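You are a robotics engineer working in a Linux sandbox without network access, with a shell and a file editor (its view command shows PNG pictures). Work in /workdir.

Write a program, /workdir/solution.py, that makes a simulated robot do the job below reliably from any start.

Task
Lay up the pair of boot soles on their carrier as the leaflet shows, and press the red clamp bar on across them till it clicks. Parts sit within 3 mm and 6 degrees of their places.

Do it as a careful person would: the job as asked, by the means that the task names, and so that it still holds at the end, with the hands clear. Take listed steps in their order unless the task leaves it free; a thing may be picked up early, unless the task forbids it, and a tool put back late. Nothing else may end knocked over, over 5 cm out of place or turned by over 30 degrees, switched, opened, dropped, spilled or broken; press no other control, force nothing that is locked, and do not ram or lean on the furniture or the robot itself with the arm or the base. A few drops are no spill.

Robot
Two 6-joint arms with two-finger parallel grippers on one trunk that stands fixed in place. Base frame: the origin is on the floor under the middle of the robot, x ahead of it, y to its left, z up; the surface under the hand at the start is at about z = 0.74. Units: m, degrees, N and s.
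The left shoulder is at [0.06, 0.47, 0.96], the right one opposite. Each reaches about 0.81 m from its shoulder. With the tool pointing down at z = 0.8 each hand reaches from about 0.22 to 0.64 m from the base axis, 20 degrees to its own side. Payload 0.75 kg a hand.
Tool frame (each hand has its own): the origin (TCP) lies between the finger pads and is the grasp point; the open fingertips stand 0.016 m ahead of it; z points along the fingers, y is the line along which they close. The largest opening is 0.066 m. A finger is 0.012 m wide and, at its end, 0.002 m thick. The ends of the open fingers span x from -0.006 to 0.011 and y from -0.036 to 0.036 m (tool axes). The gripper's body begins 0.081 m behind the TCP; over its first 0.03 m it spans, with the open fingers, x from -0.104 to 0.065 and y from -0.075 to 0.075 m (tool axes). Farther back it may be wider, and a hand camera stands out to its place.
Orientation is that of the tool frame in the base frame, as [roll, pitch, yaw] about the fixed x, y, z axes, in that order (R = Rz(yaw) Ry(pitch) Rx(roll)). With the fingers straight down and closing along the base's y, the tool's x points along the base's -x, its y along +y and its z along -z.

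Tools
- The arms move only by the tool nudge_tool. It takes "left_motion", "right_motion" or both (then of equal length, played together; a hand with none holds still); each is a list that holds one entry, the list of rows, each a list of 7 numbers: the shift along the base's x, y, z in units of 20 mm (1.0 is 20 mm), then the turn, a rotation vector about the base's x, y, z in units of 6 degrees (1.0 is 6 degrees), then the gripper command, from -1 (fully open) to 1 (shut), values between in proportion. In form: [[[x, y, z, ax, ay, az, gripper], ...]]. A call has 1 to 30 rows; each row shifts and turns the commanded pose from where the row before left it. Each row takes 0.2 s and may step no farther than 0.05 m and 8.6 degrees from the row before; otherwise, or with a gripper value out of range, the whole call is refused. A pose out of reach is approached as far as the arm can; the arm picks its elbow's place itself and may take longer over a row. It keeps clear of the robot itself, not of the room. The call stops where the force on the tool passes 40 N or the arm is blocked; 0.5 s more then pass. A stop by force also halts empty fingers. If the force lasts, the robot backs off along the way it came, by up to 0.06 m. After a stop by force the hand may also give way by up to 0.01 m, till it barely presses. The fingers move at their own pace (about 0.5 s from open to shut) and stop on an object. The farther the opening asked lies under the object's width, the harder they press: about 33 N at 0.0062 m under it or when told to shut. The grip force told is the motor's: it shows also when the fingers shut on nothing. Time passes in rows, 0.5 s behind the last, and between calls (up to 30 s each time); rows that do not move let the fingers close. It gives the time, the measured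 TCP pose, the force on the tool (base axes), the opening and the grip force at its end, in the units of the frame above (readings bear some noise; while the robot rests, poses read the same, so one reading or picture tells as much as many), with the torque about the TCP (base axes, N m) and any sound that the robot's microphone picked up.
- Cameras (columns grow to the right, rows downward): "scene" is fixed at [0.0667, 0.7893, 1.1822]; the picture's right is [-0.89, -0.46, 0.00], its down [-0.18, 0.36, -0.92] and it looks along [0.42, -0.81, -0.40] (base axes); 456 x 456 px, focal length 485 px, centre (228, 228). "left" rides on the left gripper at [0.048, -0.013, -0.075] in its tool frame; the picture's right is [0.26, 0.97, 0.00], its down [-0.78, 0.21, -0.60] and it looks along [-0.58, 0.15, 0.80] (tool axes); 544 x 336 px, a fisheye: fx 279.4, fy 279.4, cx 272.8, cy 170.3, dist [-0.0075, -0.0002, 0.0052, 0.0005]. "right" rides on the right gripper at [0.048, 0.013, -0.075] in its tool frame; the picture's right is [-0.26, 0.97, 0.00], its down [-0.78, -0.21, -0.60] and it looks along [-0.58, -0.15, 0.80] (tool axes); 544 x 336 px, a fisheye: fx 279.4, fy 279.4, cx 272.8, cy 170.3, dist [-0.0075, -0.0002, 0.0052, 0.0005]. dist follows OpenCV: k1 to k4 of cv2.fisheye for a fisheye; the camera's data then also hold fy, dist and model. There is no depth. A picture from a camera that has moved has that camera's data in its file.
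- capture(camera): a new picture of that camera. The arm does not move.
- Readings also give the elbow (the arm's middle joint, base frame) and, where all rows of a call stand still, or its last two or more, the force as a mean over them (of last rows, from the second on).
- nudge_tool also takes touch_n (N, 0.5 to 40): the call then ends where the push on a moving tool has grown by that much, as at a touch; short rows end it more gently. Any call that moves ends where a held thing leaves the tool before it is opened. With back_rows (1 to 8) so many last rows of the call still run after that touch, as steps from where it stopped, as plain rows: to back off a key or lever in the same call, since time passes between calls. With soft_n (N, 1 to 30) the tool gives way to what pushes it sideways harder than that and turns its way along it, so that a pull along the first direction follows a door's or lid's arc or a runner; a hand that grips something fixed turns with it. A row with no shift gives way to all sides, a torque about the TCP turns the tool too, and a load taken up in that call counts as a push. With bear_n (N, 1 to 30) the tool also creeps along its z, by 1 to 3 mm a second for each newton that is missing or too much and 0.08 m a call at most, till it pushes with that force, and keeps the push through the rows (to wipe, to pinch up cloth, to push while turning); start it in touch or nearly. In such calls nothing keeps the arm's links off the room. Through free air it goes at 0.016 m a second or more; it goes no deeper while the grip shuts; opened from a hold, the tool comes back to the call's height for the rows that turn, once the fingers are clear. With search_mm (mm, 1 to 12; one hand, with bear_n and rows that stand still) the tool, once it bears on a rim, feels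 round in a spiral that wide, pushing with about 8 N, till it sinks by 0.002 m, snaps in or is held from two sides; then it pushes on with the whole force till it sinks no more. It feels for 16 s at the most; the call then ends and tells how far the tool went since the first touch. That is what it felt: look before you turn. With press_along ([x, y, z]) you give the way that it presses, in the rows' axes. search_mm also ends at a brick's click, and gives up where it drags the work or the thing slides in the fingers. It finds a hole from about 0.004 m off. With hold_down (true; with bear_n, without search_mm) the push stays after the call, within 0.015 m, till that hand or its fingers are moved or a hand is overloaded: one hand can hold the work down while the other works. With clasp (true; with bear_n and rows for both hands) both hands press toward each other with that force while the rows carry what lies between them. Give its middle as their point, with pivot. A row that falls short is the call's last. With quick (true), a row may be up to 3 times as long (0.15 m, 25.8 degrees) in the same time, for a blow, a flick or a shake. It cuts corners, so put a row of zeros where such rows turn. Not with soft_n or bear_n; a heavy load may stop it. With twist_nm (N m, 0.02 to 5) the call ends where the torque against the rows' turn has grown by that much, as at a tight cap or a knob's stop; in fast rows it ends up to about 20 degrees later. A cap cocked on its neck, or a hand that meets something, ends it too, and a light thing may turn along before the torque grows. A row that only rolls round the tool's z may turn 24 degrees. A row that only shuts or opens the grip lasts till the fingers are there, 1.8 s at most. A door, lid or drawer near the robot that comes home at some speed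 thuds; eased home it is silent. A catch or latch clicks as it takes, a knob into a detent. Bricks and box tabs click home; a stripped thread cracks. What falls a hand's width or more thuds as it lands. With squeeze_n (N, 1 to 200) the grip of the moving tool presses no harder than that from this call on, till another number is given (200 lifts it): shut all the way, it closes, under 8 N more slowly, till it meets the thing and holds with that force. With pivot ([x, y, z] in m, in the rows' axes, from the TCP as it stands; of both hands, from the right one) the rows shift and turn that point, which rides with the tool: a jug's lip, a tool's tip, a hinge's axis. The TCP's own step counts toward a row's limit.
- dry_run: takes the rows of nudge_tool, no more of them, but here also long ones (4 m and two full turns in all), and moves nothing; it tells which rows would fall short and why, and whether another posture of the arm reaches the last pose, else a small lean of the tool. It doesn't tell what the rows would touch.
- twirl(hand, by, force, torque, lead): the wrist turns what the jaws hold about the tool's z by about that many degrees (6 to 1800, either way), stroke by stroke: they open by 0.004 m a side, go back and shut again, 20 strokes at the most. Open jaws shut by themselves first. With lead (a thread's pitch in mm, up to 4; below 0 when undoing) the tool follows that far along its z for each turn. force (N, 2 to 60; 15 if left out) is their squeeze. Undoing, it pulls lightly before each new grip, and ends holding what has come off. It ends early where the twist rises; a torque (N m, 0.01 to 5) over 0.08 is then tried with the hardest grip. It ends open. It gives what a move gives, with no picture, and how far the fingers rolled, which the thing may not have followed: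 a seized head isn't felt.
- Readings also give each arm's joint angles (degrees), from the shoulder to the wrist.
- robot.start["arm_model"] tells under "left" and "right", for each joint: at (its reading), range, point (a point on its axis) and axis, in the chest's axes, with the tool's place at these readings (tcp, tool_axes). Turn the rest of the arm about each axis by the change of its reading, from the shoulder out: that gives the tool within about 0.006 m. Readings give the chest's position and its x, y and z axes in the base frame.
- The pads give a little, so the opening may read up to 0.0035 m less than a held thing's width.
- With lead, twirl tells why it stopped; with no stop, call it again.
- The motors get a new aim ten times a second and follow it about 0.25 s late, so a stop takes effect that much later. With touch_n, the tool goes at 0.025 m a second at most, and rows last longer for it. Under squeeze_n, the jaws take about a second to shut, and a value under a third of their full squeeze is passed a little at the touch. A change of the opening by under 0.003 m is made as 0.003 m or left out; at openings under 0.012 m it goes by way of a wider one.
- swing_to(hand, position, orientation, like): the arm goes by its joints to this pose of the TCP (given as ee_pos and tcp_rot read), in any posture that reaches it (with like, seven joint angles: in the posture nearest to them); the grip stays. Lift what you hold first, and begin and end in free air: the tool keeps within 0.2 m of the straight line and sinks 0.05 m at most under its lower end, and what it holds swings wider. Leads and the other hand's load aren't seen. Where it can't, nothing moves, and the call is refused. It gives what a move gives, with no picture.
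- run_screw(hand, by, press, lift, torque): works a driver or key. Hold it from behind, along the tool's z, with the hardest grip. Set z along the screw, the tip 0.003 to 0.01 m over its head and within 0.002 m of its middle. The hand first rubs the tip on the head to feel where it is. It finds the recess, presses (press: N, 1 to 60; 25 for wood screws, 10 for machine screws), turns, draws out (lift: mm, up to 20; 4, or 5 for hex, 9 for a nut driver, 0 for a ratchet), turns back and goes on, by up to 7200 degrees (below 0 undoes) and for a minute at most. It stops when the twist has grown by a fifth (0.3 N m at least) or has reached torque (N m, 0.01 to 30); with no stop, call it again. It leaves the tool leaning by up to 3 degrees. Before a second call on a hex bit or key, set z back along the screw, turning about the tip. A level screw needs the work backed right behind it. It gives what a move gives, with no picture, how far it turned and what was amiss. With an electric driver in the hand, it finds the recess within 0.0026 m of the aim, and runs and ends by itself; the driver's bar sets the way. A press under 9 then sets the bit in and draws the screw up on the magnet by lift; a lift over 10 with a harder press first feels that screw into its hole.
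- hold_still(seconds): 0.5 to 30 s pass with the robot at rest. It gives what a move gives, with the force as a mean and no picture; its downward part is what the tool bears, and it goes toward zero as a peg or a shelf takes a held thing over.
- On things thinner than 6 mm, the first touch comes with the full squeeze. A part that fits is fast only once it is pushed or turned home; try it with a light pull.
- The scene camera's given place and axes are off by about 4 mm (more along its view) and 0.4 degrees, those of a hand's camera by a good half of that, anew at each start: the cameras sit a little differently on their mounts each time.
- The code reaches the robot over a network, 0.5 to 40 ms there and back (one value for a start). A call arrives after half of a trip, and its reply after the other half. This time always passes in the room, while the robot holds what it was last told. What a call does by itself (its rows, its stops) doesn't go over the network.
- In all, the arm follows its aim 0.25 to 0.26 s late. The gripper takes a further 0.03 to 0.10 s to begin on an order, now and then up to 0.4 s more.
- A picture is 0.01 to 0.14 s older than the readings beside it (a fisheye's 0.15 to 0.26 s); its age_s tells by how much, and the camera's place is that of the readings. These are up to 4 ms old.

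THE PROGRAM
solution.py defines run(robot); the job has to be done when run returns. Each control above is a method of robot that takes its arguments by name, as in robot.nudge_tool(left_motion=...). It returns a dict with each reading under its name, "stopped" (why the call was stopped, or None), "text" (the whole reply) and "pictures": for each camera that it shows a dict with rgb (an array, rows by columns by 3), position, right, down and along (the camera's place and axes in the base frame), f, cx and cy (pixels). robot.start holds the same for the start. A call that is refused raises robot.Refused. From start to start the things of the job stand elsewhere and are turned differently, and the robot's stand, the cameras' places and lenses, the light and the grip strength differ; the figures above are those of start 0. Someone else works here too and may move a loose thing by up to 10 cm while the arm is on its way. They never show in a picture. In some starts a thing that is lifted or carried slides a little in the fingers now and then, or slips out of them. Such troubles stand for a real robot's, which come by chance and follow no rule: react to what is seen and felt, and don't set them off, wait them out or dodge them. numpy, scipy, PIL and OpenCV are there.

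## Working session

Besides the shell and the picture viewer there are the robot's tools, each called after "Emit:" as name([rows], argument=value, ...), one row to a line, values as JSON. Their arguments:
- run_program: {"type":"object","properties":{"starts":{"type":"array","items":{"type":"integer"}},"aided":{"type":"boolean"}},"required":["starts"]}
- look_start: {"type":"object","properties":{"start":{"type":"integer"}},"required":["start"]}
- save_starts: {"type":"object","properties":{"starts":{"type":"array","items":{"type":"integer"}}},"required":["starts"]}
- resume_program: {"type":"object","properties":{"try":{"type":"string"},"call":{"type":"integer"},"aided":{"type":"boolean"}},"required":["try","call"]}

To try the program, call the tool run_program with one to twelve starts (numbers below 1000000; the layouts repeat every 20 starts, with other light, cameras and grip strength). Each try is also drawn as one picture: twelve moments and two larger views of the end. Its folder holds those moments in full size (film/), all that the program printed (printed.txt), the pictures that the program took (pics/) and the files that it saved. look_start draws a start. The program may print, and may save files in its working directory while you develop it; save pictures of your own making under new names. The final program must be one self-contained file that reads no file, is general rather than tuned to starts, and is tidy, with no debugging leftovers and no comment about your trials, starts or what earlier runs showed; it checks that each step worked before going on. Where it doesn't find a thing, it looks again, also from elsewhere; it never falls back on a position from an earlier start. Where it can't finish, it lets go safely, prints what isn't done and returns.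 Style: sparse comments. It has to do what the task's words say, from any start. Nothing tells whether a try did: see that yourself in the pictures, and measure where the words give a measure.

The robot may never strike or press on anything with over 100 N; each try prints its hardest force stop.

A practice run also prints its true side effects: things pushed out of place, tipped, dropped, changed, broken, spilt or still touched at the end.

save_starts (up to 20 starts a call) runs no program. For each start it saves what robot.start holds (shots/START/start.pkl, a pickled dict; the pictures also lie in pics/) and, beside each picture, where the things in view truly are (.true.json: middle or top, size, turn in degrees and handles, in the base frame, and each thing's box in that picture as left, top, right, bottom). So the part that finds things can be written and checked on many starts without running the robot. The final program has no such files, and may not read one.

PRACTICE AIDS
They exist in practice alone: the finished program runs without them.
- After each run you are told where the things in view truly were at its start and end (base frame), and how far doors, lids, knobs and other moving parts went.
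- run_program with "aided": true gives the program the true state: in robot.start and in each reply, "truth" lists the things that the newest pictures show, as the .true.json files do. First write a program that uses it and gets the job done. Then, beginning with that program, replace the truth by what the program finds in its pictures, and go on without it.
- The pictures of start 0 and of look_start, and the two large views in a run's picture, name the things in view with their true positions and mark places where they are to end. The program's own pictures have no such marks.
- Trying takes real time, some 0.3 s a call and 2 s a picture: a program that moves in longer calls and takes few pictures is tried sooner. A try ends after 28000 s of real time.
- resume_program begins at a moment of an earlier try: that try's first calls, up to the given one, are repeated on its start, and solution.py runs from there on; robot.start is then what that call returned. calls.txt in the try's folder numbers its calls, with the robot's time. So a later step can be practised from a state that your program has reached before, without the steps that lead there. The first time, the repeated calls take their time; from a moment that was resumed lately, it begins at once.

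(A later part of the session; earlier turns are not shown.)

```bash
cd /workdir; sed -n 135,204p src/c_shapes.py; ./build.sh final; awk '{n=length($0); if(n>150)a++; if(n>140)b++; if(n>130)c++; if(n>120)d++} END{print a,b,c,d,NR}' solution.py; awk 'length($0)>140 {print NR": "$0}' solution.py
```

```text
        ends, up = lifted(tangents(curve, False), 0), np.tile([0, 0, 1], (len(u), 1))
        out = np.vstack([-up, [ends[-1]] * len(rise), up, [-ends[0]] * len(rise)])
        corners = np.stack([sheet(s, d) for s in (0, 1) for d in (-thickness / 2, thickness / 2)], 1)
        cells = [corners[k:k + 3].reshape(-1, 3) for k in range(0, len(u) - 1, 2)]
        inside = np.vstack([sheet(s)[1:-1] for s in (0.15, 0.5, 0.85)])
        outside = np.vstack([sheet(0.15, 12), sheet(0.15, -12), sheet(0.85, 12), sheet(0.85, -12), sheet(1) + [0, 0, 10]])
        super().__init__(np.stack(faces, 1), out, cells, inside, outside)
        self.rings = np.maximum(self.rings, [-np.inf, -np.inf, 2 * pale])
        self.grain = 1 if pale else 0.5
        self.pale, self.top, self.shown = pale, out[:, 2] > 0, np.ones(len(out), bool)
        tips, way, across = [0, -1] * 4, tangents(sheet(1), False), lifted(n, 0)
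        self.band = (np.vstack([sheet(1, -thickness / 2)[1:-1], sheet(1, thickness / 2)[1:-1], sheet(1)[tips]]),
                     np.vstack([way[1:-1], way[1:-1], across[tips]]),
                     np.vstack([-across[1:-1], across[1:-1], way[tips] * np.tile([[-1], [1]], (4, 1))]))

    def edges(self, eye):
        """From near by, the top shows as a band: lighter than the wall's faces and, on a dark wall, darker than what lies behind."""
        edges = super().edges(eye)
        if norm(eye) > 260:
            return [a[self.shown] for a in edges]
        X, _, out = self.band
        tone = self.pale | ((unit(eye - X) * out).sum(1) > 0.08)
        return [np.concatenate([a[self.shown & ~self.top], b]) for a, b in zip(edges, (*self.band, tone))]

    def hub(self, pinch):
        k = norm(self.base - pinch[:2]).argmin().clip(3, len(self.base) - 4)
        radius = norm(self.base[k + 3] - self.base[k - 3]) / norm(self.normal[k + 3] - self.normal[k - 3])
        return pinch - np.r_[self.normal[k], 0] * min(radius, 120)

    def sunk(self, depth):
        shape = copy.copy(self)
        shape.shown = self.rings[:, 0, 2] > depth + 4
        return shape


def insole(side):
    sole = spline(SOLE, 200, True)
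    outline = (sole - normals(sole) * 8.85 - [0, PLACES['insole'][1]]) * [1, side]
    return slab(outline[::side], 5, 0.3, 24)


SHAPES = {'heel cushion': slab(circle(18.5, 60), 10, 0.7), 'shank': slab(trapezoid(89.3, 17.4, 17.4, 5.8, 110), 10, 0.7),
          'forefoot pad': slab(trapezoid(51.4, 41.5, 59.5, 10.2, 96), 10, 0.7), 'clamp bar': slab(trapezoid(210, 24, 24, 1, 180), 14, 0.5, kind=Bar),
          'heel counter': Wall(np.add(HEEL_GROOVE, [0.6, 0]), 0.89, 2.2, 0.071, 2.1, [52.9, 50.9, 45, 36.6, 25], (0.1, -0.72), True),
          'toe guard': Wall(TOE_GROOVE, 1.1, 2.0, 0.047, 0.85, [34.6, 33.5, 30.25, 26, 18.9], (0.45, -0.7), False),
          'left insole': insole(1), 'right insole': insole(-1)}


class Carrier:
    """The edges of both soles; each is lighter on its inner side."""
    cells, grain = (), 1

    def __init__(self):
        self.sole = spline(SOLE, 200, True)
        self.pockets = {'heel cushion': circle(19.5, 40), 'shank': trapezoid(91.13, 19.23, 19.23, 6.8, 70),
                        'forefoot pad': trapezoid(53.1, 43.1, 61.44, 11.05, 60)}
        curves = [(np.eye(4), lifted(self.sole, RIM), normals(self.sole), False)]
        curves += [(place(kind, 1), lifted(P, 6), -normals(P), False) for kind, P in self.pockets.items()]
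        for kind, half in (('heel counter', HEEL_GROOVE), ('toe guard', TOE_GROOVE)):
            P = horseshoe(half, 50, 2)
            curves.append((place(kind, 1), lifted(P, 6), normals(P, False), True))
        both = lambda parts: np.vstack([np.vstack(parts) * [1, side, 1] for side in (1, -1)])
        self.points = both([apply(T, P) for T, P, _, _ in curves])
        self.out = both([lifted(n, 0) @ T[:3, :3].T for T, _, n, _ in curves])
        self.groove = np.tile(np.concatenate([[groove] * len(P) for _, P, _, groove in curves]), 2)
        self.centre = np.array([0, 0, FLOOR])
        self.inside = both([lifted(self.sole - normals(self.sole) * 14, RIM)])
        self.outside = both([lifted(self.sole + normals(self.sole) * 7, RIM)])

    def edges(self, eye):
6 24 55 98 1650
117:     wrist = np.degrees([np.arctan2(M[..., 1, 2], M[..., 0, 2]), np.arccos(np.clip(M[..., 2, 2], -1, 1)), np.arctan2(M[..., 2, 1], -M[..., 2, 0])])
352:     return kind(rings, lifted(n, 0), cells, lifted(np.vstack([outline - n * 2.5, outline - n * 6]), height), lifted(outline + n * 6, height))
412:           'forefoot pad': slab(trapezoid(51.4, 41.5, 59.5, 10.2, 96), 10, 0.7), 'clamp bar': slab(trapezoid(210, 24, 24, 1, 180), 14, 0.5, kind=Bar),
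448: WEDGE = np.array([(7.2, 0.2, 17.6), (7.8, 2, 17.6), (-2.5, 0.2, 17.6), (-3, 2, 17.6), (19.3, 27.4, -40), (21, 6.5, -47), (-29.8, 7.9, -60), (-24, 28, -60)])
497:         self.focal, self.middle, self.dist = np.array([picture['f'], picture['fy']]), np.array([picture['cx'], picture['cy']]), picture['dist']
500:         self.q = arm.q + np.linalg.lstsq(jacobian(arm.hand, arm.q), gap_between(self.T @ inv(mount(arm.hand)), fk(arm.hand, arm.q)), rcond=None)[0]
523:         cells = [(c[:, None] + (c - c[:, None]) * np.array([0, 0.25, 0.5])[:, None, None, None]).reshape(-1, 3) for c in fingers(WEDGE, self.opening)]
538:             self.likeness[name] = np.max([likeness(rgb + clipped * (gain * rgb.max(2, keepdims=True) - rgb), name) for gain in (1, 1.18)], 0)
759:             'black': lambda: np.maximum(ramp(np.hypot(red + 0.01, blue - 0.02), 0.22, 0.08) * ramp(light, 190, 80), ramp(light, 60, 35))}[name]()
795:             cv2.fillPoly(self.maps[0], [((polygon[:, :2] - self.CORNER) / self.CELL * 16).astype(np.int32)], float(max(height, ground)), 8, 4)
869:             'insole': [(level(x, y * side, z, yaw * side), yaw / 10 + (z == 0)) for x, y, yaw in ((-22, 5.6, 0), (-34, 5.1, 3)) for z in (0, -2.7)],
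901:         shown = np.array([in_sight(hand, apply(inv(tools), self.shape.points), self.width + (3 if self.width > 5 else -3)).mean(1) for hand in SIDE])
908:         self.costs = self.costs + 1.5 * ramp(norm(self.grasps[:, :3, 3] - grasp[:3, 3]) + 40 * norm(self.grasps[:, :3, 0] - grasp[:3, 0]), 30, 5)
916:     T = np.array([level(x, y * side, 0, yaw) for side in (1, -1) for x, y in ((-70, 195), (0, 195), (-60, 235), (0, 235), (60, 235), (-60, 285), (0, 285))
1051:         count = int(max(norm((goal - start)[3:]) / 7.5, abs(goal - start)[:3].max() / 4, norm((fk(hand, goal) - fk(hand, start))[:3, 3]) / 22)) + 6
1089:         """Measure how the part lies in the fingers. Its outline tells little of its depth, so that stays as it was unless the part has slid."""
1145:                 fit = lock([view], Fingers(view.opening), 'light', np.eye(4), [4, 4, 4, 0, 0, 0], [3, 3, 3, 0.01, 0.01, 0.01], free=[view.frame])
1158:                     sole = sole[(sole.mean(1) > np.percentile(sole.mean(1), 30)) & (sole.max(1) < 250) | (sole.mean(1) == np.sort(sole.mean(1))[len(sole) // 2])]
1174:             for _, T in search([view], [view.free], CARRIER, 'light', 0, (x - 280, x + 280, y - 260, y + 260), heading(start) + np.arange(-15, 16, 3), 6):
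1189:             fit = lock(views, shape, part.colour, T, [span, span, 0, rocking, rocking, 4], [10, 10, rise, *[10 if rocking else 0.7] * 2, 10], free=free)
1230:         found = sorted((hit for z in heights for hit in search(views, free, part.shape, part.colour, z, area, yaws)), key=lambda hit: -hit[0])
1267:             fit = self.spot(part, views, (spot[0] - 230, spot[0] + 230, spot[1] - 220, spot[1] + 220), (TABLE, BOARD, SPACERS, FLOOR, FLOOR + 10))
1483:                     shown = np.array([[len(covered(view, part.shape, part.colour, part.pose, mask)) for mask in (view.without(self.known(part)), view.free)]
1494:         costs = np.array([awkwardness(hand, self.cal.carrier() @ shift(z=2) @ tools, opening, self.relief()) + (lean / 20) ** 2 for hand in SIDE])
```

```bash
cd /workdir; cp -r src dev/src_032; grep -n '.\{131,\}' src/*.py | grep -v '#dbg$' | awk '{ if (length($0) < 400) print }' | awk -F: '{l=$0; sub(/^[^:]*:[^:]*:/,"",l); if (length(l)<=140) print $1":"$2":"l}' | sed 's/^src\///'; cat dev/ed.py; cat dev/t12.py | head -40
```

```text
b_arm.py:27:        T = pose(Rotation.from_euler('xyz', reply[h + '_tcp_rot'], degrees=True).as_matrix(), np.array(reply[h + '_ee_pos']) * 1000)
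c_shapes.py:7:SOLE = [(-149.8, 74.5), (-148.2, 61.8), (-142.6, 50.4), (-133.4, 41.4), (-120.9, 35.3), (-104.8, 32.1), (-83.3, 31.9), (-54.0, 34.5),
c_shapes.py:8:        (-30.7, 38.2), (-15.5, 38.6), (-1.6, 33.2), (16.4, 23.0), (35.7, 14.6), (55.1, 10.1), (76.4, 8.7), (96.7, 10.4), (113.7, 14.9),
c_shapes.py:93:        return Shape(apply(S, self.rings), self.out, [apply(S, cell) for cell in self.cells], apply(S, self.inside), apply(S, self.outside))
c_shapes.py:113:    rings = np.stack([lifted(outline - n * inset, z) for inset, z in ((bevel, 0), (0, bevel), (0, height - bevel), (bevel, height))], 1)
c_shapes.py:133:        faces = [np.vstack([sheet(0, d), [sheet(s, d)[-1] for s in rise], sheet(1, d)[::-1], [sheet(s, d)[0] for s in rise[::-1]]])
c_shapes.py:151:        """From near by, the top shows as a band: lighter than the wall's faces and, on a dark wall, darker than what lies behind."""
c_shapes.py:178:          'heel counter': Wall(np.add(HEEL_GROOVE, [0.6, 0]), 0.89, 2.2, 0.071, 2.1, [52.9, 50.9, 45, 36.6, 25], (0.1, -0.72), True),
d_vision.py:139:    likes = [cv2.GaussianBlur(np.dstack([view.colour(colour), view.colour('light')]), (0, 0), 1.5 * shape.grain) for view in views]
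d_vision.py:177:        layer = np.where(seen.any(0), (np.where(seen, like, 9).min(0) + (like * seen).sum(0) / np.maximum(seen.sum(0), 1)) / 2, 0.2)
d_vision.py:232:        return shift(*FINGERTIP) @ twist((self.x if x is None else x)[self.block(hand)][10:]) @ shift(*-FINGERTIP) @ self.mounts[hand]
e_colour.py:7:            'blue': lambda: ramp(blue - red, 0.25, 0.6) * ramp(blue, 0.08, 0.22) * np.maximum(ramp(light, 60, 95), ramp(red, -0.7, -0.9)),
f_plan.py:41:            self.maps[margin] = cv2.dilate(self.maps[0], cv2.getStructuringElement(cv2.MORPH_ELLIPSE, (margin // self.CELL * 2 + 1,) * 2))
f_plan.py:91:         'forefoot pad': ('orange', 55, 6, 1.0, (0,)), 'heel counter': ('white', 3, 6, 1.6, (0,)), 'toe guard': ('black', 3, 6, 1.6, (0,)),
f_plan.py:94:CROSSINGS = [(-47, -10, 89), (-46, 0, 89), (-45, 10, 89), (-45, 20, 89), (-45, 40, 87), (-46, 60, 87), (45, 0, -91), (47, -20, -89)]
f_plan.py:104:            found.append((pose(np.c_[along, np.cross(up, along), up], np.r_[shape.base[k], z] + n * shape.flare * z), ((k - 24) / 24) ** 2))
f_plan.py:109:                (level(17.5 - 17.6 * np.tan(np.radians(abs(yaw))), 0, 3.9, yaw), (yaw / 18) ** 2) for yaw in (-24, -17, -10, 10, 17, 24)],
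f_plan.py:159:    top = lambda T, margin: -relief.clearance(apply(T, lifted(np.vstack([part.shape.points, part.shape.inside])[:, :2], 0)), margin)
f_plan.py:172:        return np.stack([awkwardness(hand, tools, part.opening, relief).reshape(len(poses), len(grasps)) for hand in hands], 1) + own
f_plan.py:183:        onward = np.minimum(onward, (take + (leave + onward[:, None, None]).min(0, initial=np.inf)).min((1, 2), initial=np.inf) + 3)
g_job.py:24:                'heel counter': (([0, 0, 2, 0, 0, 10], [1.2, 0.7, 1, 1.2, 1.5, 6]), ([0, 0, 12, 0, 12, 12], [2, 0.8, 8, 1.2, 8, 10])),
g_job.py:25:                'toe guard': (([0, 0, 4, 0, 4, 10], [1.5, 0.8, 2, 1.2, 2.5, 6]), ([0, 0, 12, 0, 12, 12], [2, 0.8, 8, 1.2, 8, 10]))}
g_job.py:113:        steps = lambda height: height * (1 - np.cos(np.linspace(0, np.pi, int(height / 11) + 3)[1:-1])) / 2 if height > 1 else np.zeros(0)
g_job.py:137:            fit = lock([view], CARRIER, 'light', carrier, [span, span, 0, 0, 0, span / 4], [10, 10, 4, 2, 2, 3], free=[free], tries=8)
g_job.py:158:            slid = max((lock([view], shape, part.colour, T, *room, hub, tries=4) for T, room in starts), key=lambda fit: fit.share)
g_job.py:242:        """Fit a part near a pose, whose tilt is kept unless another fits clearly better. One view tells little of a flat part's tilt."""
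h_lay.py:86:        """Bring the held part straight down over a pose. Trial strokes that stop short of the brink show how far the arm strays."""
h_lay.py:130:            down = foot[:, 2].max() < depth - 1.2 and foot[:, 2].mean() < depth + sink - 3.1 if depth else foot[:, 2].mean() < sink + 5
h_lay.py:213:        """Bring a hand over the handiest of some spots in the carrier's frame. Gives the hand and the tool's pose at that spot."""
h_lay.py:215:        tools = level(*np.array(spots)[k].T, yaw) @ shift(z=5 * abs(np.sin(np.radians(lean)))) @ turn(1, lean) @ DOWN @ shift(*-FINGERTIP)
h_lay.py:258:        """A carrier at the limit of reach is drawn nearer for the work, and pushed most of the way back before the bar goes on."""
def sub(f,a,b,n=1):
    s=open('/workdir/src/'+f).read(); assert a in s,(f,a); open('/workdir/src/'+f,'w').write(s.replace(a,b) if n==0 else s.replace(a,b,n))
def between(f,a,b,new):
    s=open('/workdir/src/'+f).read(); i=s.index(a); j=s.index(b,i) if b else len(s); open('/workdir/src/'+f,'w').write(s[:i]+new+s[j:])
exec(open('/workdir/dev/replay.py').read().split("if __name__")[0])
G,N=replay('024_start60',stop=40,current=True)
for n in N: print(n['call'],n['what'],n['fit'] and round(n['fit'].share,2),end='; ')
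print(G['job'].cal.desk()[:2,3],G['job'].cal.carrier()[:2,3])
```

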